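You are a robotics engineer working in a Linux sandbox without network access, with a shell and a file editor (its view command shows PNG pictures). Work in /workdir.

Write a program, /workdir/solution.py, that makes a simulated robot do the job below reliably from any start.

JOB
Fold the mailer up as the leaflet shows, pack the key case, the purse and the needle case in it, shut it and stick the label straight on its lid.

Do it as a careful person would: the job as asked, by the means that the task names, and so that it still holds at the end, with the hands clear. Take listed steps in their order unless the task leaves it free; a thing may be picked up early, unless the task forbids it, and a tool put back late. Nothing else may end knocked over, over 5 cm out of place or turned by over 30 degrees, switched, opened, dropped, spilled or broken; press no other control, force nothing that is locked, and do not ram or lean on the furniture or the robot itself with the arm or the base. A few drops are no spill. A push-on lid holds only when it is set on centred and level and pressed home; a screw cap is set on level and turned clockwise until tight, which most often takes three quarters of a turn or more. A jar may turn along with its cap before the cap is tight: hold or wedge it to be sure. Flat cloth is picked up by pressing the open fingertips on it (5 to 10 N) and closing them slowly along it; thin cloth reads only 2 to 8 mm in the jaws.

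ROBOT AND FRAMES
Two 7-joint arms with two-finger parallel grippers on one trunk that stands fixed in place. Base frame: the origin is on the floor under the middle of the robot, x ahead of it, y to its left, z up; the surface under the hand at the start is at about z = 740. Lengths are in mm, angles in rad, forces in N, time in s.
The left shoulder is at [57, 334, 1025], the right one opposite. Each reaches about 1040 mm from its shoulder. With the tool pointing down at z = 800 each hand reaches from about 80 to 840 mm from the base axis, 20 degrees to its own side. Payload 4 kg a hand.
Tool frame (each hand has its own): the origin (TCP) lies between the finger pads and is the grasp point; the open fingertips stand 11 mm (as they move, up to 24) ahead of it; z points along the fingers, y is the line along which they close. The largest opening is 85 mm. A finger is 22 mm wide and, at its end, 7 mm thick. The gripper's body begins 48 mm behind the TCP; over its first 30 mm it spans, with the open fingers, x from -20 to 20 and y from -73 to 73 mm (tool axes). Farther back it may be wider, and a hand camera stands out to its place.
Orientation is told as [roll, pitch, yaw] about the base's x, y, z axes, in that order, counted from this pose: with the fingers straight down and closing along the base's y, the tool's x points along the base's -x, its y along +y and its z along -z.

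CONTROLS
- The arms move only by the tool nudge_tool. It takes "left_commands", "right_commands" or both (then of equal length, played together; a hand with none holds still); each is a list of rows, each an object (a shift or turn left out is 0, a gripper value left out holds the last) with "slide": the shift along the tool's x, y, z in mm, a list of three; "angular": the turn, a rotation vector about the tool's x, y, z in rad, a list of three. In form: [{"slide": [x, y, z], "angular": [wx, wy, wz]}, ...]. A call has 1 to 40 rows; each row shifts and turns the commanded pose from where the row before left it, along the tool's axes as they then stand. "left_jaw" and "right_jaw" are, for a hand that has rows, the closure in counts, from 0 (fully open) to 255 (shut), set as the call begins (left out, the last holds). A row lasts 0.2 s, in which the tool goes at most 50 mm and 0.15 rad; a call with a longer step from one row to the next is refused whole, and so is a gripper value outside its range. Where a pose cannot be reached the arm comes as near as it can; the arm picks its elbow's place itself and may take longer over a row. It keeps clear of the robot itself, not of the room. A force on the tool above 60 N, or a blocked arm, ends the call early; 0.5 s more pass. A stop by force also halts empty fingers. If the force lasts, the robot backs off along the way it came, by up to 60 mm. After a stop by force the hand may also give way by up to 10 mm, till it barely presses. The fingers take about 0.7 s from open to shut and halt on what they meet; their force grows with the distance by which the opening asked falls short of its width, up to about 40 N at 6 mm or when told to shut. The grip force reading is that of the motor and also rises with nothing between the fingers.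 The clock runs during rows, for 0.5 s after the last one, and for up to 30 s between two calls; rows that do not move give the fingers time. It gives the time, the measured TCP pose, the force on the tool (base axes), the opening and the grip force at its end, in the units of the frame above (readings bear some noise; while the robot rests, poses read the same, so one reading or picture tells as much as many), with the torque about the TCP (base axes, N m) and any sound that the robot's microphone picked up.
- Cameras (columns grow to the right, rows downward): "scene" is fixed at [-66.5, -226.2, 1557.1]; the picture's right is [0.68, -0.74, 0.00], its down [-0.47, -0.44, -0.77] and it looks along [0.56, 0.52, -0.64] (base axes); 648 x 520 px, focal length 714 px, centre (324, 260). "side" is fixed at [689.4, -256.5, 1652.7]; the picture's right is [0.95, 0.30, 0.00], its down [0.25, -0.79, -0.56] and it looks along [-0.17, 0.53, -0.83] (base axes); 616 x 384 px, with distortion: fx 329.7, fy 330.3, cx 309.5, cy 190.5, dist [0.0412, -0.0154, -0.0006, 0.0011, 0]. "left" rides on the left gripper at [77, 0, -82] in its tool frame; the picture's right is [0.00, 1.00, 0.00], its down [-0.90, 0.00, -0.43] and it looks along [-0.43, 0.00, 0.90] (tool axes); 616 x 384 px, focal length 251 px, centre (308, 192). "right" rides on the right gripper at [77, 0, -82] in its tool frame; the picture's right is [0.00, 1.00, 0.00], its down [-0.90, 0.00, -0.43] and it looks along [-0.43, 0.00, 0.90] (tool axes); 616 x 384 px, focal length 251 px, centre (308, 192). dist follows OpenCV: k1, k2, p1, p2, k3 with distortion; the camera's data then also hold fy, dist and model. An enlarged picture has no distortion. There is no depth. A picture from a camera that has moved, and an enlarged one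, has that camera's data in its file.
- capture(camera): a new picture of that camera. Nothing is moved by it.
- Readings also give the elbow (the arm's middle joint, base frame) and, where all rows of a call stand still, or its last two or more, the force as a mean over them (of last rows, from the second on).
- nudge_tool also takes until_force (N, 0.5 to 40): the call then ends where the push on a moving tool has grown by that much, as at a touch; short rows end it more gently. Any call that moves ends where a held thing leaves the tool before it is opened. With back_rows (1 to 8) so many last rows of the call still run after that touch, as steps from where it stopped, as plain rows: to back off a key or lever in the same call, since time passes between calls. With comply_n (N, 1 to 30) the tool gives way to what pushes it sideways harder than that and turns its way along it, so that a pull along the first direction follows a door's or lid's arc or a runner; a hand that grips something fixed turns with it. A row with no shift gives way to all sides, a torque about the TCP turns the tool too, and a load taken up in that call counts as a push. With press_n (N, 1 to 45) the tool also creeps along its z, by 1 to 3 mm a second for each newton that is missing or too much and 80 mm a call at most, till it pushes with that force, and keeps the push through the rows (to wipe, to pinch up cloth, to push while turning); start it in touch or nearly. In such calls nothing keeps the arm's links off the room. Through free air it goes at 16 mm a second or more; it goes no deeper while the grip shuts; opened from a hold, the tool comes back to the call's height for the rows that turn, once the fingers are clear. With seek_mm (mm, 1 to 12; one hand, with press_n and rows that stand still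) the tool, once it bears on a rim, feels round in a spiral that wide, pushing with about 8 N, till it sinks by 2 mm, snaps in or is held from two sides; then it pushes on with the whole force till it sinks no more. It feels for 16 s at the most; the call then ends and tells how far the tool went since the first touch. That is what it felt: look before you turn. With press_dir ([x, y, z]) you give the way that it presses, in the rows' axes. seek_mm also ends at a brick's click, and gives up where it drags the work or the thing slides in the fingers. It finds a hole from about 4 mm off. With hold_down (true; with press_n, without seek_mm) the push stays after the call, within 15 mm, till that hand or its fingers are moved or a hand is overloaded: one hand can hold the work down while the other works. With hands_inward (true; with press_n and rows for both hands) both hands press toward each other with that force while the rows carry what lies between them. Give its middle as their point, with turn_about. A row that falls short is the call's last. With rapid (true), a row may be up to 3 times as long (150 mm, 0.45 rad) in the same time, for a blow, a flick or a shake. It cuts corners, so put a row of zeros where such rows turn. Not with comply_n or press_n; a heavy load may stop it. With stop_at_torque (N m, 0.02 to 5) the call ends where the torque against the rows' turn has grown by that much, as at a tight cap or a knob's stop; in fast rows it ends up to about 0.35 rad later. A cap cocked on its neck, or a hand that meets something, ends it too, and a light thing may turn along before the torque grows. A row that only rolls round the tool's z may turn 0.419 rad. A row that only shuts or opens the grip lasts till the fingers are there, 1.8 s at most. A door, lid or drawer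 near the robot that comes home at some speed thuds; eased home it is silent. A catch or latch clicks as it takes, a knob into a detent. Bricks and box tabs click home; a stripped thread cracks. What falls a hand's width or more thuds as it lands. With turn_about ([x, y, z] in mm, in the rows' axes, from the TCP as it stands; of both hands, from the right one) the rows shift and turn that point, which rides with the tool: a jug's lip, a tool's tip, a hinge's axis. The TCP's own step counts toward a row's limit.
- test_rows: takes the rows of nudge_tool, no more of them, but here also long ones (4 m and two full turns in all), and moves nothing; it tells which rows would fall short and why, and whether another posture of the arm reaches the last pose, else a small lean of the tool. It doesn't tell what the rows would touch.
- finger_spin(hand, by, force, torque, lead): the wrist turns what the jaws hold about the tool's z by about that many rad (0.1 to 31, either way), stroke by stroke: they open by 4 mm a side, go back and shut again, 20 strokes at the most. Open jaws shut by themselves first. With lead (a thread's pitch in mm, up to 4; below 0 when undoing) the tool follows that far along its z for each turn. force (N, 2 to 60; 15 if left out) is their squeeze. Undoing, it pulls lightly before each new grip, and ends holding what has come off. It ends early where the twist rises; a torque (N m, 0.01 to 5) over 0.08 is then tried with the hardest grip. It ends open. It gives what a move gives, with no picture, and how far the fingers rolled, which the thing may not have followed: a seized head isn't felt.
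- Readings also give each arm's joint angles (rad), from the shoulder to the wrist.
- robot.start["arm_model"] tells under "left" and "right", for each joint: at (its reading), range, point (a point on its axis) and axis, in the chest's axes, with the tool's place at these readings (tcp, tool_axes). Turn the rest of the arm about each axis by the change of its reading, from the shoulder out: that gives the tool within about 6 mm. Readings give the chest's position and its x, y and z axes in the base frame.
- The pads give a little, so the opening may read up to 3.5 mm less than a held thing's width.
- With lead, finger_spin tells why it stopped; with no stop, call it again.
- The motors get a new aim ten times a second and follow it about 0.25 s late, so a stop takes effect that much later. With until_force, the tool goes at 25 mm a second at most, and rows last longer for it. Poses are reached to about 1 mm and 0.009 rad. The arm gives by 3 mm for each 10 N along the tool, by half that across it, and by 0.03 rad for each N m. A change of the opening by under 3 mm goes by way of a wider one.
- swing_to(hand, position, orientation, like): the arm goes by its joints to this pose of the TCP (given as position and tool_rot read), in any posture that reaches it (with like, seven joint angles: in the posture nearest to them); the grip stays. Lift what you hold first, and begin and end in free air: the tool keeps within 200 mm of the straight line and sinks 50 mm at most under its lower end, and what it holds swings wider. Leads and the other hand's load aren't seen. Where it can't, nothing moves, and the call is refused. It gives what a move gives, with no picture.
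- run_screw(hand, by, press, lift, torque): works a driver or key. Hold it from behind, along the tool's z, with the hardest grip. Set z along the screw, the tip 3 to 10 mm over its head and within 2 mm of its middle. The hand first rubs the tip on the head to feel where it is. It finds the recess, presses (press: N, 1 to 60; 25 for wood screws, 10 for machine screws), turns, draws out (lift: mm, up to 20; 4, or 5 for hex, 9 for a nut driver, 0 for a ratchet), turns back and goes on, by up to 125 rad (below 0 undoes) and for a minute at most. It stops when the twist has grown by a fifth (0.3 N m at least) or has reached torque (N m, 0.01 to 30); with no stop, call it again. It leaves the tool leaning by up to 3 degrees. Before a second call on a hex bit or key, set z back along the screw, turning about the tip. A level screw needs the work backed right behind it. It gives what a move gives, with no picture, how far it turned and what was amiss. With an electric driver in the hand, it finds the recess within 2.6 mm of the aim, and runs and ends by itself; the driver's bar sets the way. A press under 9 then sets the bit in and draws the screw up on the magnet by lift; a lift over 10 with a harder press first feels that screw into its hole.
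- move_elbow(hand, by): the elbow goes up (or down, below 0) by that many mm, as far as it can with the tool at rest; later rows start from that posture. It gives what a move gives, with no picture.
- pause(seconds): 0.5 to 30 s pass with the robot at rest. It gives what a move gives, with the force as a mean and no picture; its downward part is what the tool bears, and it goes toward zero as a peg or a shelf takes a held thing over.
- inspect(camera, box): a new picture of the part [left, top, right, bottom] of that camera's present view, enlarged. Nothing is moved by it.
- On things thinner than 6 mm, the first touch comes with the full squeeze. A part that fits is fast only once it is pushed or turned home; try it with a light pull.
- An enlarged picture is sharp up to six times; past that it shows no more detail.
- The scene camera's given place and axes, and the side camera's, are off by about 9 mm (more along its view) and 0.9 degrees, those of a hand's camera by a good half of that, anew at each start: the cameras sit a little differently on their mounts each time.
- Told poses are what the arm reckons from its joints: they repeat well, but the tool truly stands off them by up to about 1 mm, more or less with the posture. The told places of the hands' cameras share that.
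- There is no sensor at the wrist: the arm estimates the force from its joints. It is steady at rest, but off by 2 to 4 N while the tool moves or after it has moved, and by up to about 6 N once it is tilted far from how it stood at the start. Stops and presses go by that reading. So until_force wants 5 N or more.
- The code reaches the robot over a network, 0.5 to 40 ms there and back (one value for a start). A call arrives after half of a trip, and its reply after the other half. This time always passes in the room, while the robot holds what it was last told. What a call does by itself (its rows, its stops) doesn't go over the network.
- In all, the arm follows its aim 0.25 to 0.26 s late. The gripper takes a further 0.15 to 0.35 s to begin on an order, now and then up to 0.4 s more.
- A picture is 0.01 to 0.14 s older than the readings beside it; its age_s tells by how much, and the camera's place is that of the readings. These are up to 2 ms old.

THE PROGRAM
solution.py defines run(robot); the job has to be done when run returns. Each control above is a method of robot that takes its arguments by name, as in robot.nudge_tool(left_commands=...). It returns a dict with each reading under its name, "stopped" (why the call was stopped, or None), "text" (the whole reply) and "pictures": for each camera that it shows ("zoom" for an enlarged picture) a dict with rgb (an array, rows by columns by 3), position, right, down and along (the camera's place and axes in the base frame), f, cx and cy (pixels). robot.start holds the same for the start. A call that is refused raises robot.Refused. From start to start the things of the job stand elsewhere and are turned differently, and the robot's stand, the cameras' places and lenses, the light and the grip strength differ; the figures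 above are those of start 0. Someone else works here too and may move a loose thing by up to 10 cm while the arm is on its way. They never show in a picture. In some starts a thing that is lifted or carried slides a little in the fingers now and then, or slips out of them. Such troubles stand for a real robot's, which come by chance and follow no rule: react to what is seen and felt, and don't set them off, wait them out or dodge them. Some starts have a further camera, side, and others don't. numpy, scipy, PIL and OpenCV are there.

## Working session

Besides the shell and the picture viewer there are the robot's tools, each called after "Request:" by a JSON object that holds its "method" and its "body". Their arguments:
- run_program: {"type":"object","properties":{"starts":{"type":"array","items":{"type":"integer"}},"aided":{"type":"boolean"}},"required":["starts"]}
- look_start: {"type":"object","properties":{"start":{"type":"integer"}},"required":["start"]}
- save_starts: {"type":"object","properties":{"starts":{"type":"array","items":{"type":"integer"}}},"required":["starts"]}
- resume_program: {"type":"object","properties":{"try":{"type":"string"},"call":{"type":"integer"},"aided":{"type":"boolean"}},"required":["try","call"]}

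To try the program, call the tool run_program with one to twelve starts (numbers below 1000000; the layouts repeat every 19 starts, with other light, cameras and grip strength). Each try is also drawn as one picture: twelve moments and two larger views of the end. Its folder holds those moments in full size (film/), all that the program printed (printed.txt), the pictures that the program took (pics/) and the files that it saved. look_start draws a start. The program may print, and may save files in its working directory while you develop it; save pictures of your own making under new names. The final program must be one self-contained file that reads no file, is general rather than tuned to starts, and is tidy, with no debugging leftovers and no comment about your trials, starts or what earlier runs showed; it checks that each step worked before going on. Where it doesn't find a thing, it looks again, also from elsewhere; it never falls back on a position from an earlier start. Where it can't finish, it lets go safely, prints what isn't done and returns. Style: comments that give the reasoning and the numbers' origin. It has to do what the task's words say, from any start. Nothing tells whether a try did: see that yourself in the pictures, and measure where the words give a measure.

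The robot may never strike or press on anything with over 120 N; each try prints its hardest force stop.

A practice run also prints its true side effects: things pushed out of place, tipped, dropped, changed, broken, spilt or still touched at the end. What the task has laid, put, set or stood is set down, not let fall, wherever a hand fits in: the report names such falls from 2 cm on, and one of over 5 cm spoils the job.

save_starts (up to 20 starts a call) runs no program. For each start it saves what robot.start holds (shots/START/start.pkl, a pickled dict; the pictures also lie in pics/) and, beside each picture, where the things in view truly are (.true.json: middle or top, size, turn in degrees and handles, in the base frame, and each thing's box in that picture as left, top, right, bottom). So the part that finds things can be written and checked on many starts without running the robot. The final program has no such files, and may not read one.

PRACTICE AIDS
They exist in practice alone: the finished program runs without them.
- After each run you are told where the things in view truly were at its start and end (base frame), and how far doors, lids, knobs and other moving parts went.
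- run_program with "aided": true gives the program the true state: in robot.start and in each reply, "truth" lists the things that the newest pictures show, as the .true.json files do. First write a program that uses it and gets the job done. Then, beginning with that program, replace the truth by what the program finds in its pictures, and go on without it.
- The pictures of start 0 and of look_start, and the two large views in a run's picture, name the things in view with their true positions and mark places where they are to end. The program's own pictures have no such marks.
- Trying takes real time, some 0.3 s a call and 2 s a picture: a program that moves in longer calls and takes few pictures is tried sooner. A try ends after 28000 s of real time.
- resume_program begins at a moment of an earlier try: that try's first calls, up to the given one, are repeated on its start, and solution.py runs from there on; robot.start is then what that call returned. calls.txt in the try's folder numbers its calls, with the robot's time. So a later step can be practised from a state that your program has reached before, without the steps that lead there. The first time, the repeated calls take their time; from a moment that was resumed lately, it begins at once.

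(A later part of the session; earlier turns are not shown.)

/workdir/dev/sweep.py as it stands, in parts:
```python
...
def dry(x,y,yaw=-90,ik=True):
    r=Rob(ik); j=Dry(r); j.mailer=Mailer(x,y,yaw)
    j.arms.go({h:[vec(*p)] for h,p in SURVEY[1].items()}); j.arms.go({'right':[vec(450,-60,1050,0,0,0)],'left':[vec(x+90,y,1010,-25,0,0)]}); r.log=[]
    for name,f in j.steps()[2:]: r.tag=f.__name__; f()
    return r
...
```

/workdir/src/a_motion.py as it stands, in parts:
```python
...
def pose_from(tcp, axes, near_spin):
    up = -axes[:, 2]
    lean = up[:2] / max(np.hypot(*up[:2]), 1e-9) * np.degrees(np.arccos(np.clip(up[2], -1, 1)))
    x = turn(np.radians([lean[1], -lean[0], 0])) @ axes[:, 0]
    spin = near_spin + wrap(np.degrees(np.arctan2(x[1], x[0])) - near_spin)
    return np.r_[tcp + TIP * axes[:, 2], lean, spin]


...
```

```bash
cd /workdir && sed -n 330,800p src/f_job.py
```

```text
        self.let_go()
        self.go('left', [(-220, 180, 240, 0, 0, 90)])

    def ear(self, side, end):
        m, s, e, name = self.mailer, SIDE[side], END[end], f'{side} {end} ear'

        def push(fold):
            part = np.clip((fold - 30) / 70, 0, 1) if end == 'back' else 0
            hold = (s * (48 - 15 * part), -10 - 10 * part if end == 'back' else 0, CAMERA_FRONT[side])
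            return above(touching(*on_panel({end: m.angles[end], name: fold}, name, s * (95 + 44), e * (61.4 + 17)), hold), 9)
        for attempt in attempts(f'the {name} would not stay in'):
            start, top = min(m.angles[name], 50), 150 + 3 * attempt
            first = push(start) + vec(0, e * 20, 0, 0, 0, 0)
            away = first + vec(s * 80, 0, 40, 0, 0, 0)
            self.go(side, [raised(away, 100), away, first], 0)
            self.go(side, [push(fold) for fold in np.r_[np.arange(start, top, 12), top]], speed=60, loaded=True)
            self.arms.wait(7)
            self.go(side, [push(fold) for fold in (125, 105, 85, 65)] + [push(65) + vec(s * 70, 0, 50, 0, 0, 0)], speed=100)
            if self.measure(side, name, -14, 120, place=1, **{end: 4}) > 75:
                break

    def ears(self):
        for side in HANDS:
            if self.holder:
                self.let_go()
            self.park(side, CAMERA_FRONT[side])
            self.park(OTHER[side], HOLD_IN[OTHER[side]][5])
            self.hold(OTHER[side], HOLD_IN[OTHER[side]])
            for end in ('back', 'front'):
                self.ear(side, end)
        for end in END:
            self.true_wall(end)

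    def true_wall(self, end):
        """Sets a wall upright, within the 8 degrees that its crease holds by friction; else its ears bar the side walls."""
        e = END[end]

        def push(a):
            return touching(*on_panel({end: a}, end, 76, e * (61.4 + 48)), (52, 22 if e > 0 else -6, CAMERA_FRONT['right']))
        away = push(62) + vec(100, 0, 20, 0, 0, 0)
        self.go('right', [away, push(62)])
        self.go('right', [push(80), push(89)], speed=40, loaded=True, wait=1)
        self.go('right', [push(62), away], speed=150)
        self.mailer.angles[end] = 87.0

    def side_wall(self, side):
        m, s = self.mailer, SIDE[side]
        outer, top, inner = (f'{side} {name}' for name in ('outer', 'top', 'inner'))
        self.park(side, 90)
        self.go(side, [(s * 230, 0, 100, 0, 0, 90)], 0)
        self.look(side, place=3)
        for _ in attempts(f'the {side} wall would not come up'):
            self.go(side, [(s * 255, 0, 60, 0, 0, 90)], 0)
            self.prise(side, inner, (s * 242, 0), (-s, 0), 72, (0, 0, 90), 50)
            enter = hook_path(s, [(152, 1.8), (134, 2.2)])
            self.go(side, [raised(enter[0], 30), enter[0]], 70, speed=100)
            self.go(side, [enter[1]] + hook_path(s, [(130, 10), (128, 20), (126, 35)]), speed=50, loaded=True)
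            self.go(side, hook_path(s, [(112, 45), (100, 58), (100, 70), (100, 80), (100, 89)]), speed=60, loaded=True, wait=10)
            self.go(side, hook_path(s, [(100, 75), (100, 60), (105, 40), (165, 33), (200, 20)]), speed=120)
            m.angles[inner] = 15.0
            if self.measure(side, outer, 0, 80, **{inner: 5}) > 20:
                break
        self.roll(side)
        self.lock(side)
        m.angles.update({outer: 90.0, top: 93.0, inner: 87.0, f'{side} front ear': 90.0, f'{side} back ear': 90.0})

    def roll(self, side):
        """Raises the strip again and curls the inner wall over the ears, between the fingers."""
        s = SIDE[side]

        def under(radius, angle):
            return finger_at(round_side_crease(s, radius, angle), 55, leaning(s * 50, 0), (-s, 0, 0))
        self.go(side, [under(165, 22), under(110, 33)], 55)
        self.go(side, [under(105, a) for a in (45, 60, 75, 88)], speed=70, loaded=True)
        self.go(side, [roll_pose(s, curl, 55) for curl in (*range(45, 116, 10), 123, 130)], speed=40, spin_rate=25, loaded=True)
        for curl, opening in ((141, 42), (153, 30), (168, 18), (180, 12)):
            self.go(side, [roll_pose(s, curl, opening)], opening, speed=12, spin_rate=10, loaded=True, wait=1)

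    def lock(self, side):
        """The palm presses the fold down while the fingers steer the tabs into their slots."""
        arms, s = self.arms, SIDE[side]
        fold, seat = vec(s * 94, 0, 74), np.r_[s * 94, 5, 20, leaning(0, 30)]
        arms.heard.clear()
        self.go(side, [seat], speed=30, spin_rate=15, loaded=True)
        arms.press(side, 6)
        self.go(side, [swung(self.where(side), fold, (0, -s * 7, 0))], spin_rate=7, wait=1, loaded=True)
        arms.press(side, 45, wait=8)
        arms.press(side, 45, wait=4, jaws={side: 19})
        self.go(side, [swung(raised(self.where(side), 14), fold, (0, s * 5, 0))], 24, speed=40)
        self.go(side, [raised(seat, 100)], speed=120)
        if not any('click' in sound for sound in arms.heard):
            raise Failed(f'the {side} wall did not lock')

    def side_walls(self):
        self.side_wall('right')
        self.let_go()
        self.park('left', 90)
        self.park('right', HOLD_IN['right'][5])
        self.hold('right', HOLD_IN['right'])
        self.side_wall('left')
        self.let_go()
        self.park('right')

    # ------------------------------------------------------------ shutting

    def wings(self):
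        """Both hands turn the wings in and lower the lid by them till the side walls keep them there."""
        m, arms = self.mailer, self.arms
        back = m.angles['back']
        tilt = back + m.angles['lid'] - 90
        grip = {hand: wing_pose(hand, back, tilt, 0) for hand in HANDS}
        for hand in HANDS:
            self.park(hand, grip[hand][5])
        self.both({hand: [p + vec(SIDE[hand] * 80, 0, 60, 0, 0, 0), raised(p, 50), p] for hand, p in grip.items()},
                  jaws=dict(left=60, right=60))
        self.both({hand: [p] for hand, p in grip.items()}, jaws=dict(left=0, right=0), wait=4)
        if min(map(arms.width, HANDS)) < 1.2:
            raise Failed('a wing was not caught')
        self.both({hand: [wing_pose(hand, back, tilt, fold) for fold in range(12, 97, 12)] for hand in HANDS}, loaded=True)
        # The hands come to lean toward the robot, which the elbows allow only with the box 600 mm out.
        slide = max(0.0, 600 - m.centre[0])
        self.both({hand: [wing_pose(hand, back, part * 50, 96) + vec(0, part * slide, 0, 0, 0, 0)
                          for part in np.linspace(0.1, 1, 10)] for hand in HANDS}, loaded=True, speed=60, spin_rate=20)
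        m.centre += m.way((0, slide, 0))
        arms.wait(6)
        at = {hand: m.into(arms.aim[hand]) for hand in HANDS}
        self.both({hand: [p] for hand, p in at.items()}, jaws=dict(left=24, right=24), wait=3)
        self.both({hand: [backed(p, 21)] for hand, p in at.items()}, speed=100)
        self.both({hand: [backed(p, 21) + vec(SIDE[hand] * out, 0, up, 0, 0, 0) for out, up in ((110, 0), (170, 110))]
                   for hand, p in at.items()}, speed=150)
        arms.swing('left', m.out((-240, -10, 220, -10, 0, 90)), LEFT_AT_EASE)
        self.park('right', 0)
        m.angles.update({'lid': 36.0, 'left wing': 87.0, 'right wing': 87.0})
        self.go('left', [(-130, -50, 240, -15, -15, 90)], 85)
        self.measure('left', 'lid', 10, 60, place=8, back=2, flap=4)

    def shut(self):
        m, arms = self.mailer, self.arms
        self.hold('right', (99.5, 0, 65, 25, 0, 0), 70, newtons=20, over=40)
        self.look('left', back=1, lid=3, flap=3)
        back, flap = m.angles['back'], m.angles['flap']
        tilt = m.angles['lid'] + back - 90
        # A push on the face of an uncreased flap only shuts the lid, so it is first driven by its edge.
        legs = [(np.interp(fold, (flap, 45, 115), (tilt, 48, 52)), fold) for fold in np.linspace(flap, 115, 12)]
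        path = [flap_pose(back, tilt, fold, tilt + fold < 125) for tilt, fold in legs]
        self.go('left', [backed(path[0], 25) + vec(-120, 0, 10, 0, 0, 0), backed(path[0], 25)], 0)
        self.go('left', path, speed=40, loaded=True)
        arms.wait(6)
        self.go('left', [flap_pose(back, 50, fold, False) for fold in (100, 85, 70, 55, 40)], speed=60, loaded=True)
        self.go('left', [(-15, -70, 215, 0, -15, 90)], SPAN)
        if self.measure('left', 'flap', 0, 100, lid=4) < 45:
            raise Failed('the flap would not fold')
        legs = [(22, 60), (32, 60), (42, 62), (47, 70), (49, 80), (49, 90), (49, 100), (49, 108), (49, 115),
                (55, 115), (60, 114), (65, 112), (70, 108)]
        self.go('left', [raised(tuck_pose(back, *legs[0]), 40)])
        self.go('left', [tuck_pose(back, *leg) for leg in legs], speed=35, loaded=True)
        self.go('left', [lid_pose(back, *leg) for leg in ((75, 70, 6), (82, 78, 3), (88, 80, 0))], speed=25, loaded=True)
        arms.press('left', 10, wait=20)
        self.go('left', [raised(self.where('left'), 40), (-160, 0, 170, -10, 0, 180)])
        self.let_go()
        self.park('right')
        self.go('left', [(-30, -50, 200, 0, -15, 90)], 85)
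        m.angles.update(front=88.0, back=90.0, flap=88.0)
        if self.measure('left', 'lid', 30, 100, place=3) < 85:
            raise Failed('the lid did not stay shut')

    # ------------------------------------------------------------ the label

    def find_label_again(self):
        """The left hand looks down on the feeder from beside it, where it can stay while the right one peels."""
        for attempt in attempts('the label was not found', 4):
            was = self.label
            self.arms.go({'left': [vec(min(was.centre[0], 700) - 20, was.centre[1] + 110, TABLE + 210 + 40 * attempt, -12, 12, 90)]},
                         jaws={'left': 85})
            view = self.view('left')
            self.label = find_label([view], grid_round(was.centre, 220, 2.0)) or was
            if fit_label(self.label, [view]) > 0.6 and np.hypot(*(self.label.centre - was.centre)[:2]) < 30:
                return

    def peel(self):
        """Takes the label off its feeder; gives the angle between the hand and the label's side."""
        arms = self.arms
        for _ in attempts('the label would not come off'):
            self.find_label_again()
            askew = self.room.label_heading(self.label, self.mailer)
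            at = lambda roll, v=0, z=0: self.label.out(label_pose(roll, askew) + vec(0, v, z, 0, 0, 0))
            ready = raised(backed(at(PITCH), 70), 60)
            arms.go({'right': [np.r_[arms.aim['right'][:5], ready[5]]]})
            arms.go({'right': [raised(ready, 50), ready]}, jaws={'right': 28})
            was = self.label.centre.copy()
            if fit_label(self.label, [self.view('left')], loose=3) < 0.5 or np.hypot(*(self.label.centre - was)[:2]) > 8:
                continue
            arms.go({'right': [backed(at(PITCH), 35)]})
            arms.go({'right': [at(PITCH)]}, speed=40, wait=2)
            arms.go({'right': [at(PITCH)]}, jaws={'right': 0}, wait=5, loaded=True)
            # Bent up by 60 degrees, a corner peels at 5 N, well under the 15 N that shift the feeder.
            arms.go({'right': [at(roll) for roll in np.linspace(PITCH, 60, 5)]}, speed=20, spin_rate=25, loaded=True)
            arms.go({'right': [at(60, -5, 9)]}, speed=8, loaded=True)
            arms.go({'right': [at(55, -30, 70)]}, speed=60)
            if fit_label(Place(*self.label.centre[:2], self.label.yaw, self.label.centre[2]), [self.view('left')], loose=1) < 0.5:
                return askew

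    def stick(self, askew):
        m, arms = self.mailer, self.arms
        # The leaflet has the label a little right of the middle, clear of the print on the lid.
        spot = Place(*m.point((20, 0, 0))[:2], m.yaw, TABLE + 72)

        def lay(roll, slope, up=0):
            return spot.out(label_pose(roll, askew) + vec(0, 61 * (1 - cosd(slope)), 61 * sind(slope) + up, 0, 0, 0))

        def tap(u, v, up):
            return spot.out((u, v, up, 0, 0, 90))
        self.go('left', [(-120, 60, 230, 0, 0, 90)], 85)
        arms.go({'right': [lay(15, 28, 70), lay(0, 28, 15)]}, speed=150)
        self.view('left')
        arms.go({'right': [lay(*leg) for leg in ((0, 28), (0, 22), (8, 16), (16, 10), (24, 5), (30, 0))]},
                speed=15, spin_rate=15, loaded=True, wait=1)
        arms.go({'left': [tap(0, 28, 90), tap(0, 28, 4)]}, jaws={'left': 0})
        arms.press('left', 8, hold_down=True)
        arms.go({'right': [lay(36, 0, 2)]}, jaws={'right': 6}, wait=3, loaded=True)
        arms.go({'right': [backed(lay(36, 0, 2), 25)]}, speed=25)
        arms.go({'right': [backed(lay(36, 0, 2), 120) + vec(0, -150, 60, 0, 0, 0)]})
        arms.go({'left': [tap(0, 28, 20)]})
        for u, v in ((0, 0), (-31, 31), (31, 31), (31, 0), (-31, 0), (0, -31), (-31, -31), (31, -31)):
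            arms.go({'left': [tap(u, v, 12), tap(u, v, 1)]}, speed=100)
            arms.press('left', 10, wait=5)
            arms.go({'left': [tap(u, v, 12)]}, speed=100)
        self.go('left', [(-10, -50, 200, 0, -15, 90)], 85)
        view = self.view('left')
        fit_mailer(m, [view], {'place': 2})
        spot.centre[2] = TABLE + 71
        if fit_label(spot, [view], slack=1) < 0.6 or abs(wrap(spot.yaw - m.yaw)) > 5:
            raise Failed('the label does not lie straight on the lid')

    def label_lid(self):
        self.stick(self.peel())

    # ------------------------------------------------------------ the whole

    def steps(self):
        return [('find the things', self.survey), ('make room', self.make_room),
                ('fold the front wall', self.front_wall), ('fold the back wall', self.back_wall),
                ('fold the ears', self.ears), ('fold and lock the side walls', self.side_walls),
                ('pack the three things', self.pack_all), ('turn the wings in', self.wings),
                ('shut the lid', self.shut), ('stick the label on', self.label_lid)]

    def withdraw(self):
        """Sets down what is carried, opens both hands and lifts them clear."""
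        arms = self.arms
        if self.carried:
            self.set_down(np.r_[arms.aim['left'][:2], TABLE, arms.aim['left'][3:]])
        for hand in HANDS:
            here = arms.aim[hand] = arms.pose(hand)
            arms.move({hand: [here]}, jaws={hand: max(arms.width(hand), 24)}, wait=3)
            arms.move({hand: [backed(here, 40), raised(backed(here, 40), max(0, TABLE + 200 - here[2]))]}, speed=80)


def run(robot):
    job = Job(robot)
    steps = job.steps()
    for number, (_, step) in enumerate(steps):
        try:
            step()
        except (Failed, robot.Refused) as reason:
            print(f'Stopped: {reason}. Not done: ' + '; '.join(name for name, _ in steps[number:]) + '.')
            job.withdraw()
            return
    print('The mailer is folded, packed, shut and labelled.')
```

```bash
cd /workdir && cat dev/kin.py dev/aid.py dev/chk.py tmp/t2.py; cat dev/mk.sh
```

```text
import numpy as np,pickle,json,glob
from scipy.spatial.transform import Rotation as Rot
R0=np.diag([-1.,1,-1])
def rv(w):
    t=np.linalg.norm(w)
    if t<1e-12: return np.eye(3)
    k=w/t; K=np.array([[0,-k[2],k[1]],[k[2],0,-k[0]],[-k[1],k[0],0]]); return np.eye(3)+np.sin(t)*K+(1-np.cos(t))*K@K
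class Arm:
    def __init__(s,m,chest):
        s.q0=np.array(m['at']); s.pt=np.array(m['point'])+chest; s.ax=np.array(m['axis']); s.ax/=np.linalg.norm(s.ax,axis=1)[:,None]
        s.tcp=np.array(m['tcp'])+chest; s.R=Rot.from_matrix(np.array(m['tool_axes']).T).as_matrix(); s.lim=np.array(m['range']); s.q=s.q0.copy()
    def fk(s,q):
        R=np.eye(3); t=np.zeros(3); P=[];A=[]
        for i in range(7):
            p=R@s.pt[i]+t; a=R@s.ax[i]; P.append(p);A.append(a)
            Q=rv(a*(q[i]-s.q0[i])); R=Q@R; t=Q@(t-p)+p
        return R@s.tcp+t,R@s.R,np.array(P),np.array(A)
    def ik(s,p,R,q=None,it=30):
        q=(s.q if q is None else q).copy()
        for k in range(it):
            x,Q,P,A=s.fk(q); e=np.r_[(p-x)/300,Rot.from_matrix(R@Q.T).as_rotvec()]
            if np.abs(e).max()<2e-4 and k>2: break
            J=np.vstack([np.cross(A,x-P).T/300,A.T]); free=np.ones(7)
            for _ in range(3):
                Jf=J*free; Ji=Jf.T@np.linalg.inv(Jf@Jf.T+1e-4*np.eye(6)); n=np.zeros(7); n[2]=-.1*q[2] if k<3 else 0
                dq=Ji@e+(np.eye(7)-Ji@Jf)@(n*free); dq*=min(1,.3/np.abs(dq).max().clip(1e-9))
                bad=((q+dq<s.lim[:,0])&(q<=s.lim[:,0]+1e-6))|((q+dq>s.lim[:,1])&(q>=s.lim[:,1]-1e-6))
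                if not (bad&(free>0)).any(): break
                free[bad]=0
            q=np.clip(q+dq*free,s.lim[:,0],s.lim[:,1])
        x,Q,P,A=s.fk(q); return q,np.linalg.norm(p-x),Rot.from_matrix(R@Q.T).magnitude()
def hand_boxes(w):
    "centre, half size, rotation in the tool frame for opening w"
    I=np.eye(3); y=w/2+5.5; s=(y-13.2+12.4)/66.6; tip=24-66.6*(1-np.sqrt(1-min(((w/2-1.5+13.2-0)/66.6),.99)**2))*0
    tip=24-13*(w/85)**2.2; B=[]
    for g in(-1,1):
        B.append(([0,g*(w/2+3.2),tip-18.5],[11,3.2,18.5],I)); B.append(([0,g*(w/2+9.5),tip-24],[7,3.2,17.5],I))
        def link(a,b,hx,hy):
            a=np.array([0,g*a[0],a[1]]);b=np.array([0,g*b[0],b[1]]); z=b-a; L=np.linalg.norm(z); z=z/L; x=np.array([1.,0,0]); B.append(((a+b)/2,[hx,hy,L/2+hy*.8],np.stack([x,np.cross(z,x),z],1)))
        f=w/85
        link((w/2+6,tip-44),(w/2+25,tip-51),13,6.5)
        link((w/2+25,tip-51),(54+8*f,-64-24*f),14,6.5)
        link((w/2+6+4,tip-44-14*(1-f)-8*f),(13,-77),19.5,5.5)
    B+=[([0,0,-78],[12,40,28],I),([0,0,-140],[36,36,36],I),([-42.5,0,-103],[11.5,17,19],I),([81,0,-100],[13,14,13],rv(np.array([0,-.44,0]))),([54,0,-120],[20,6,5],rv(np.array([0,-.44,0]))),([56,0,-153],[22,45,13],I),([0,0,-245],[42,42,70],I)]
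    return [(np.array(c,float),np.array(h,float),R) for c,h,R in B]
_G=np.array([[a,b,c] for a in(-1,0,1) for b in(-1,0,1) for c in(-1,-.5,0,.5,1)])
def hand_pts(w): return np.vstack([c+(_G*h)@R.T for c,h,R in hand_boxes(w)])
def hand_dist(P,p,R,w):
    L=(P-p)@R; d=1e9
    for c,h,Q in hand_boxes(w): d=min(d,np.linalg.norm(np.maximum(np.abs((L-c)@Q)-h,0),axis=1).min())
    return d
class Refused(Exception): pass
class Fake:
    "kinematics only"
    Refused=Refused
    def __init__(s,n):
        s.start=pickle.load(open(f'/workdir/shots/{n}/start.pkl','rb')); T={}
        for f in glob.glob(f'/workdir/shots/{n}/pics/*.true.json'):
            for t in json.load(open(f))['things']: T[t['name']]=t
        s.start['truth']=list(T.values()); s.H=('left','right'); s.t=0; s.n=0
        s.arm={h:Arm(s.start['arm_model'][h],np.array(s.start['chest position'])) for h in s.H}
        s.cmd={h:s.arm[h].fk(s.arm[h].q)[:2] for h in s.H}; s.w={h:85. for h in s.H}
    def reply(s):
        r={'stopped':None,'text':'','t':s.t,'truth':s.start['truth'],'pictures':dict(s.start['pictures'],zoom=s.start['pictures']['scene'])}
        for h in s.H:
            p,R=s.cmd[h]; r.update({h+'_position':list(p),h+'_tool_rot':list(Rot.from_matrix(R@R0.T).as_euler('xyz')),h+'_contact_force':[0,0,0],h+'_grip_width':s.w[h],h+'_joint angles':list(s.arm[h].q),h+'_wrist_torque':[0,0,0],h+'_grasp_force':0})
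        return r
    def nudge_tool(s,**k):
        s.n+=1; bad={}; dm=1e9
        for h in s.H:
            if h+'_jaw' in k and h+'_commands' in k: s.w[h]=max(0,85.3-.336*k[h+'_jaw'])
        N=len(k.get('left_commands') or k.get('right_commands'))
        for i in range(N):
            for h in s.H:
                if h+'_commands' not in k: continue
                r=k[h+'_commands'][i]; p,R=s.cmd[h]; p=p+R@np.array(r.get('slide',[0,0,0.])); R=R@rv(np.array(r.get('angular',[0,0,0.]),float)); s.cmd[h]=p,R
                a=s.arm[h]; a.q,e,g=a.ik(p,R)
                if (e>2 or g>.02) and h not in bad: bad[h]=(i,round(e),round(g,2),np.round(a.q,2))
            p,R=s.cmd['left']; dm=min(dm,hand_dist(p+hand_pts(s.w['left'])@R.T,*s.cmd['right'],s.w['right']))
        if bad: print('!! call',s.n,'short',bad)
        if dm<20: print('!! call',s.n,'hands %.0f mm apart'%dm)
        s.t+=.2*N+.5; return s.reply()
    def pause(s,seconds): s.t+=seconds; return s.reply()
    def capture(s,camera): return s.reply()
    def inspect(s,camera,box): return s.reply()


from PIL import Image
import time
np.set_printoptions(precision=1, suppress=True, linewidth=170)
TRUE = {n: 'mailer ' + {'front': 'front wall', 'back': 'back wall', 'flap': 'tuck flap'}.get(n, n.replace('outer', 'outer wall').replace('inner', 'inner wall').replace('top', 'wall top').replace('wing', 'lid wing')) for n in PANELS}


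class Eyes:
    def __init__(self, robot, arms):
        self.robot, self.arms, self.T, self.n, self.t0 = robot, arms, {}, 0, time.time()
        self.take(robot.start)
        self.shown = {}

    def take(self, r):
        t = r.get('truth') or []
        for x in (t['things'] if isinstance(t, dict) else t):
            self.T[x['name']] = x
        new = {x['name']: x for x in (t['things'] if isinstance(t, dict) else t)}
        if 'mailer' not in new and 'mailer left outer wall' in new and 'mailer right outer wall' in new:
            a, b = (np.array(new['mailer %s outer wall' % s]['pivot']) for s in HANDS)
            self.T['mailer'] = dict(centre=list((a + b) / 2), yaw=round(np.degrees(np.arctan2(*(b - a)[1::-1])), 1), tilt=0)

    def look(self, m, cam, tag='', more=()):
        for c in (cam, *more):
            r = self.robot.capture(camera=c); self.take(r)
            Image.fromarray(r['pictures'][c]['rgb']).save('v%02d_%s_%s.png' % (self.n, tag.replace(' ', '_'), c))
        self.n += 1
        t = self.T['mailer']
        was = m.centre[:2].copy()
        m.centre[:2] = t['centre'][:2]; m.yaw = t['yaw']
        for n in m.angles:
            if TRUE[n] in self.T: m.angles[n] = self.T[TRUE[n]]['now']
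        ch = {n: a for n, a in m.angles.items() if abs(a - self.shown.get(n, 0)) > 1.2}
        self.shown.update(ch)
        w = [h for h in HANDS if h == cam] or ['left']
        print('%-11s t%.0f c%s y%d%s' % (tag, self.arms.reading['t'], m.centre[:2].astype(int), m.yaw, ' tilt%d' % t['tilt'] if t['tilt'] else ''), 'p', m.into(self.arms.pose(w[0]))[:3].round().astype(int), 'F', (turn_z(-m.yaw) @ self.arms.force(w[0])).round().astype(int),
              ' '.join('%s=%.0f' % (''.join(w[0] for w in n.split()) if ' ' in n else n, a) for n, a in ch.items()), *self.arms.heard)
        self.arms.heard.clear()
        if getattr(self,'watch',0): print('      items v', [round(m.into(np.r_[self.T[k]['centre'],0,0,0])[1]) for k in ('key case','purse','needle case') if k in self.T])

    def zoom(self, cam, P, size, name):
        if not hasattr(self, cam) or cam in HANDS: setattr(self, cam, self.robot.capture(camera=cam)['pictures'][cam])
        c = getattr(self, cam); d = np.array(P) - c['position']; z = d @ c['along']
        x, y = c['cx'] + c['f'] * (d @ c['right']) / z, c['cy'] + c['f'] * (d @ c['down']) / z
        w = c['f'] * size / z / 2; H, W = c['rgb'].shape[:2]; h = w * H / W
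        r = self.robot.inspect(camera=cam, box=[int(v) for v in (max(0, x - w), max(0, y - h), min(W, x + w), min(H, y + h))]); self.take(r)
        Image.fromarray(r['pictures']['zoom']['rgb']).save(name + '.png')


def begin(robot):
    j = Job(robot); j.mailer = Mailer([0, 0, 740], 0); j.eyes.look(j.mailer, 'scene', 'begin', ('left', 'right'))
    return j
import sys; sys.path[:0]=['/workdir/dev','/workdir']
import numpy as np, pickle, kin, cv2
from core import *
ST=pickle.load(open('/workdir/shots/12/start.pkl','rb'))
def _samples():
    S={}
    for n,p in PANELS.items():
        q=np.array(p[3],np.float32); pts=[]
        for a,b in zip(q,np.roll(q,-1,0)): pts+=list(np.linspace(a,b,int(np.linalg.norm(b-a)/3)+2))
        lo,hi=q.min(0),q.max(0)
        pts+=[(u,v) for u in np.arange(lo[0],hi[0],5) for v in np.arange(lo[1],hi[1],5) if cv2.pointPolygonTest(q,(float(u),float(v)),False)>0]
        S[n]=np.c_[np.array(pts),np.zeros(len(pts))]
    return S
S=_samples()
PART=['pad','backing','link1','link2','knuckle']*2+['palm','cyl','backbox','camera','cambar','vision','wrist']
def clear(pose,w,ang,skip=()):
    "per panel: clearance and hand part; the pads and backing are left out for panels in skip"
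    F=panel_frames(ang); R=axes_of(pose); p=tcp_of(pose); out={}; B=kin.hand_boxes(w)
    for n,(A,t) in F.items():
        L=(S[n]@A.T+t-p)@R; best=(1e9,'')
        if np.linalg.norm(L-[0,0,-80],axis=1).min()>200: continue
        for (c,h,Q),nm in zip(B,PART):
            if n in skip and nm in('pad','backing'): continue
            e=np.abs((L-c)@Q)-h; d=(np.linalg.norm(np.maximum(e,0),axis=1)+np.minimum(e.max(1),0)).min()-1.5
            best=min(best,(d,nm))
        out[n]=best
    z=[((p+(c+(kin._G*h)@Q.T)@R.T)[:,2].min(),nm) for (c,h,Q),nm in zip(B,PART) if nm not in('pad','backing')]; out['table']=min(z)
    return out
def check(tag,hand,seq,other=None,skip=(),oskip=('bottom',),places=((400,260),(470,260),(440,200),(440,330)),lim=8,w=0,ow=0):
    "seq: list of (pose, angles[, width[, other pose]]) in the mailer frame"
    worst={}; dense=[]
    seq=[(np.array(s[0],float),s[1],s[2] if len(s)>2 else w,np.array(s[3],float) if len(s)>3 else other) for s in seq]
    for i,(a,b) in enumerate(zip(seq,seq[1:]+seq[-1:])):
        n=max(1,int(max(np.linalg.norm(a[0][:3]-b[0][:3])/12,np.abs(a[0][3:]-b[0][3:]).max()/8)))
        for f in np.arange(n)/n:
            dense.append((i+f,a[0]+f*(b[0]-a[0]),{k:a[1].get(k,0)*(1-f)+f*b[1].get(k,0) for k in PANELS},a[2]*(1-f)+f*b[2],None if a[3] is None else a[3]+f*(b[3]-a[3])))
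    def note(k,d,nm,i):
        if d<worst.get(k,(1e9,))[0]: worst[k]=(round(d),nm,round(i,1))
    for i,pose,ang,ww,o in dense:
        for n,(d,nm) in clear(pose,ww,ang,skip).items(): note(n,d,nm,i)
        if o is not None:
            for n,(d,nm) in clear(o,ow,ang,oskip).items(): note('O:'+n,d,nm,i)
            note('hands',min(kin.hand_dist(tcp_of(pose)+kin.hand_pts(ww)@axes_of(pose).T,tcp_of(o),axes_of(o),ow),kin.hand_dist(tcp_of(o)+kin.hand_pts(ow)@axes_of(o).T,tcp_of(pose),axes_of(pose),ww))-10,'',i)
    msg=' '.join('%s:%d(%s@%s)'%(k,*v) for k,v in worst.items() if v[0]<lim)
    for c in places:
        m=Mailer([*c,740],-90)
        for h,ps in ((hand,[(d[0],d[1]) for d in dense]),([x for x in HANDS if x!=hand][0],[(d[0],d[4]) for d in dense[::4] if d[4] is not None])):
            if not ps: continue
            arm=kin.Arm(ST['arm_model'][h],np.array(ST['chest position'])); s=pose_from(*arm.fk(arm.q)[:2],90)
            mid=np.r_[450,330 if h=='left' else 100,950,0,0,90]; bad=[]
            for q in list(np.linspace(s,mid,8))+list(np.linspace(mid,m.out(ps[0][1]),14)): arm.q=arm.ik(tcp_of(q),axes_of(q))[0]
            for i,q in ps:
                q=m.out(q); arm.q,e,g=arm.ik(tcp_of(q),axes_of(q))
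                if e>1.5 or g>.01: bad.append((round(i,1),e,[j+1 for j in range(7) if min(arm.q[j]-arm.lim[j,0],arm.lim[j,1]-arm.q[j])<1e-3]))
            if bad: msg+=' | REACH %s %s @%s..%s %.0fmm J%s'%(h,c,bad[0][0],bad[-1][0],max(b[1] for b in bad),max(bad,key=lambda b:b[1])[2])
    print(tag,'->',msg or 'ok')
exec(open('/workdir/dev/lib.py').read())
import pickle
ims=[]; sets=sys.argv[1:3]
for n in (0,2,4,7,8,9,10,13,15,17):
    C={h:Camera() for h in HANDS}; t0=time.time(); D=f'runs/062_start{n}/'
    V=[view(D+f'{v}_{h}',C[h]) for h,s in zip(HANDS,sets) for v in s]
    T=pic(D+'M_right')['truth']; tp=true_pose(T)
    m=find_blank(V); fit_mailer(m,V,{'place':20},list(C.values()))
    V=[view(D+f'{v}_{h}',C[h]) for h,s in zip(HANDS,sets) for v in s]
    err=lambda p,k,per:'none' if p is None else '%.2f %s'%(p.score,np.r_[p.centre[:2]-T[k]['centre'][:2],wrap(p.yaw-T[k]['yaw'],per)])
    items={k:find_item(k,V) for k in ITEMS}; lab=find_label(V)
    s=[err(p,k,180) for k,p in items.items()]+['L',err(lab,'label',360)]
    H,edge=obstacles(V,m,{k:p for k,p in items.items() if p},lab)
    for vv in 'LM':
        q=fit_label(lab,[view(D+vv+'_right',C['right'])]); s+=[err(lab,'label',360)[4:],'q%.2f'%q]
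    for i,k in enumerate(ITEMS):
        v=view(D+'I%d_left'%i,C['left']); v.shown[:]=1; p=find_item(k,[v],grid_round(items[k].centre,130,1.5)); s+=[err(p,k,180)]
    s=s[4:]
    print(n,edge,*s,'%.1fs'%(time.time()-t0))
    im=cv2.applyColorMap(np.uint8(H*255),cv2.COLORMAP_JET)[:,:,::-1].copy(); im[H==0]=255
    im[covered(m,[p[3] for p in PANELS.values()])&(H==0)]=(220,190,140)
    ims.append(cv2.resize(im.transpose(1,0,2)[::-1,::-1],None,fx=1.5,fy=1.5,interpolation=0))
    pickle.dump((H,edge,(*m.centre[:2],m.yaw),{k:(*p.centre[:2],p.yaw) for k,p in items.items()},(*lab.centre[:2],lab.yaw)),open(f'tmp/map{n}.pkl','wb'))
sheet(ims,4)
#!/bin/bash
cd /workdir; cat dev/core.py dev/steps.py dev/aid.py - > solution.py
```

View /workdir/start0/pics/000_scene.png

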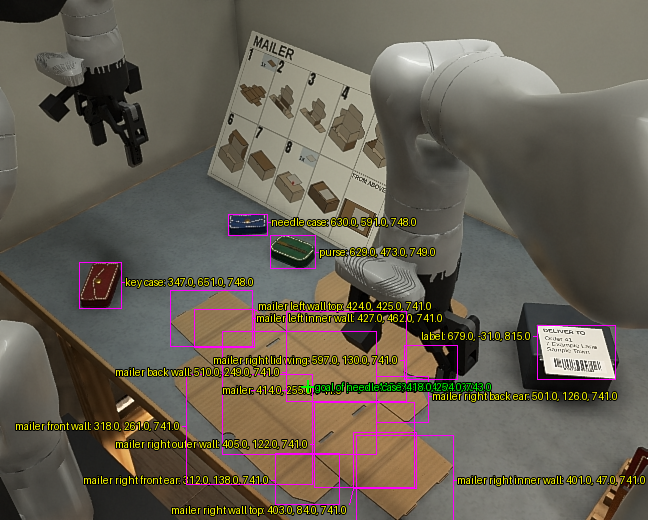

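```bash
cd /workdir && cat > tmp/r1.py <<'E'
import sys; sys.argv=['x']; exec(open('/workdir/dev/sweep.py').read().split("if __name__")[0])
class R2(Rob):
    def nudge_tool(s,**k):
        r=super().nudge_tool(**k); s.q.append((s.tag,[h for h in s.H if h+'_commands' in k],{h:s.arm[h].q.copy() for h in s.H},{h:s.cmd[h] for h in s.H},len(s.bad))); return r
    q=[]
Rob=R2
r=dry(460,265)
print(r.arm['left'].lim)
last=0
for tag,hs,q,c,nb in r.q:
    if 'left' in hs and tag in('side_walls','pack_all'):
        print(tag,pose_from(*c['left'],0).round(),np.round(q['left'],2).tolist(),nb-last)
    last=nb
E
time python tmp/r1.py
```

```text
[[-3.1  3.1]
 [-2.2  2.2]
 [-3.1  3.1]
 [ 0.   2.5]
 [-3.1  3.1]
 [-2.   2. ]
 [-3.1  3.1]]
side_walls [455. 307. 773.  -0.  15.  90.] [-0.23, 0.62, -0.09, 2.0, -0.37, 0.59, -1.1] 0
side_walls [455. 307. 875.  -0.  15.  90.] [-0.18, 0.41, -0.02, 1.9, -0.32, 0.89, -1.2] 0
side_walls [450. 505. 910.  -0.  10.  90.] [-0.5, 0.46, 0.07, 1.66, -0.2, 1.12, -0.92] 0
side_walls [450. 505. 910.  -0.  10.  -0.] [-0.7, 0.47, -0.24, 1.65, -0.05, 1.11, 0.51] 0
side_walls [450. 505. 910.  -0.  10.  -0.] [-0.7, 0.47, -0.24, 1.65, -0.05, 1.11, 0.51] 0
side_walls [450. 505. 910.  -0.  10.  -0.] [-0.7, 0.47, -0.24, 1.65, -0.05, 1.11, 0.51] 0
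side_walls [460. 495. 840.  -0.  -0.  -0.] [-0.48, 0.52, -0.12, 1.82, 0.08, 0.81, 0.32] 0
side_walls [460. 520. 800.  -0.  -0.  -0.] [-0.5, 0.6, -0.08, 1.83, 0.07, 0.71, 0.38] 0
side_walls [460. 520. 739.  -0.  -0.  -0.] [-0.47, 0.72, -0.04, 1.87, 0.05, 0.55, 0.4] 0
side_walls [460. 506. 739.  -0.  -0.  -0.] [-0.44, 0.72, -0.03, 1.89, 0.04, 0.54, 0.38] 0
side_walls [460. 501. 751.  -0.  -0.  -0.] [-0.42, 0.69, -0.01, 1.89, 0.02, 0.57, 0.39] 0
side_walls [460. 478. 789.  -0.  -0.  -0.] [-0.36, 0.6, -0.0, 1.9, 0.0, 0.65, 0.36] 0
side_walls [460. 525. 804.  -0.  -0.  -0.] [-0.46, 0.6, -0.0, 1.82, 0.0, 0.73, 0.45] 0
side_walls [460. 484. 765.  -0.  45.   0.] [-0.85, 1.03, -0.13, 1.43, -0.45, 1.29, 1.01] 0
side_walls [460. 436. 833.  -0.  45.   0.] [-0.73, 0.85, -0.04, 1.56, -0.56, 1.34, 1.0] 0
side_walls [460. 334. 860.  -0.  45.   0.] [-0.56, 0.71, -0.03, 1.77, -0.68, 1.22, 0.96] 0
side_walls [460. 520. 829.  -0.  45.   0.] [-0.8, 0.96, 0.03, 1.31, -0.53, 1.52, 1.04] 0
side_walls [460. 469. 777.  -0.  50.   0.] [-0.79, 1.05, -0.01, 1.42, -0.58, 1.41, 1.09] 0
side_walls [460. 381. 822.  -0.  50.   0.] [-0.68, 0.88, -0.03, 1.65, -0.66, 1.3, 1.06] 0
side_walls [462. 337. 767. -20.  10.   2.] [-0.25, 0.56, -0.03, 2.35, -1.89, 0.24, 2.06] 0
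side_walls [461. 344. 769. -20.   6.   1.] [-0.12, 0.54, 0.06, 2.36, -2.03, 0.2, 2.15] 0
side_walls [460. 350. 772. -20.   1.   0.] [0.05, 0.52, 0.18, 2.38, -2.18, 0.17, 2.26] 0
side_walls [460. 356. 773. -20.  -0.  -0.] [0.05, 0.52, 0.18, 2.38, -2.22, 0.16, 2.3] 0
side_walls [460. 359. 773. -20.  -0.  -0.] [0.02, 0.52, 0.17, 2.37, -2.23, 0.15, 2.33] 0
side_walls [465. 359. 760. -30.  -0.  -0.] [-0.06, 0.63, 0.08, 2.53, -2.94, 0.55, 3.05] 0
side_walls [465. 359. 760. -30.  -0.  -0.] [-0.06, 0.63, 0.08, 2.53, -2.94, 0.55, 3.05] 0
side_walls [465. 366. 760. -30.  -6.  -2.] [0.2, 0.64, 0.28, 2.53, -3.04, 0.53, 3.05] 6
side_walls [465. 366. 760. -30.  -6.  -2.] [0.2, 0.64, 0.28, 2.53, -3.04, 0.53, 3.05] 0
side_walls [465. 366. 760. -30.  -6.  -2.] [0.2, 0.64, 0.28, 2.53, -3.04, 0.53, 3.05] 0
side_walls [465. 362. 774. -30.  -2.  -1.] [0.0, 0.58, 0.13, 2.53, -2.96, 0.49, 3.05] 1
side_walls [465. 359. 860. -30.  -0.  -0.] [-0.23, 0.26, -0.13, 2.44, -2.82, 0.08, 2.93] 0
pack_all [440. 325. 930. -20.  -0.  -0.] [-0.41, 0.08, -0.45, 2.2, -3.05, -0.53, 3.04] 0
pack_all [450. 455. 880. -25.  -0.  -0.] [0.03, 0.2, 0.22, 2.34, -3.05, -0.17, 3.05] 4
pack_all [460. 595. 772. -25.  -0.  -0.] [-1.26, 0.76, -0.67, 2.09, -2.16, -0.16, 3.0] 3
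pack_all [450. 435. 860. -25.  -0.  -0.] [-1.02, 0.36, -0.77, 2.32, -2.46, -0.17, 2.83] 0
pack_all [466. 265. 755. -25.  -0.  -0.] [0.66, 0.67, 0.58, 2.45, -2.51, 0.4, 2.23] 0
pack_all [466. 265. 742. -25.  -0.  -0.] [0.58, 0.69, 0.47, 2.45, -2.68, 0.41, 2.4] 0
pack_all [466. 265. 742. -25.  -0.  -0.] [0.57, 0.69, 0.45, 2.45, -2.72, 0.41, 2.44] 0
pack_all [454. 265. 860. -25.  -0.  -0.] [0.41, 0.24, 0.2, 2.37, -2.7, -0.12, 2.48] 0
pack_all [450. 265. 870. -25.  -0.  -0.] [0.38, 0.21, 0.15, 2.37, -2.7, -0.16, 2.48] 0
pack_all [450. 455. 880. -25.  -0.  -0.] [-1.21, 0.36, -0.92, 2.26, -2.63, -0.27, 3.05] 0
pack_all [460. 595. 772. -25.  -0.  -0.] [-1.26, 0.76, -0.67, 2.09, -2.16, -0.16, 3.0] 0
pack_all [450. 435. 860. -25.  -0.  -0.] [-1.02, 0.36, -0.77, 2.32, -2.46, -0.17, 2.83] 0
pack_all [466. 265. 772. -25.  -0.  -0.] [0.65, 0.59, 0.55, 2.44, -2.47, 0.32, 2.21] 0
pack_all [466. 265. 759. -25.  -0.  -0.] [0.59, 0.63, 0.47, 2.44, -2.64, 0.35, 2.38] 0
pack_all [466. 265. 759. -25.  -0.  -0.] [0.57, 0.62, 0.45, 2.44, -2.67, 0.34, 2.41] 0
pack_all [454. 265. 860. -25.  -0.  -0.] [0.39, 0.24, 0.17, 2.37, -2.64, -0.12, 2.42] 0
pack_all [450. 265. 870. -25.  -0.  -0.] [0.35, 0.21, 0.12, 2.36, -2.65, -0.17, 2.43] 0
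pack_all [450. 455. 880. -25.  -0.  -0.] [-1.21, 0.36, -0.92, 2.26, -2.63, -0.27, 3.05] 0
pack_all [460. 595. 772. -25.  -0.  -0.] [-1.26, 0.76, -0.67, 2.09, -2.16, -0.16, 3.0] 0
pack_all [450. 435. 860. -25.  -0.  -0.] [-1.02, 0.36, -0.77, 2.32, -2.46, -0.17, 2.83] 0
pack_all [466. 265. 790. -25.  -0.  -0.] [0.64, 0.52, 0.54, 2.42, -2.39, 0.24, 2.15] 0
pack_all [466. 265. 777. -25.  -0.  -0.] [0.6, 0.56, 0.48, 2.43, -2.56, 0.28, 2.31] 0
pack_all [466. 265. 777. -25.  -0.  -0.] [0.59, 0.56, 0.46, 2.43, -2.59, 0.27, 2.34] 0
pack_all [454. 265. 860. -25.  -0.  -0.] [0.36, 0.24, 0.13, 2.37, -2.58, -0.13, 2.36] 0
pack_all [450. 265. 870. -25.  -0.  -0.] [0.32, 0.21, 0.07, 2.36, -2.6, -0.17, 2.38] 0
pack_all [450. 455. 880. -25.  -0.  -0.] [-1.21, 0.36, -0.92, 2.26, -2.63, -0.27, 3.05] 0
real	0m2.527s
user	0m2.655s
sys	0m0.050s
```

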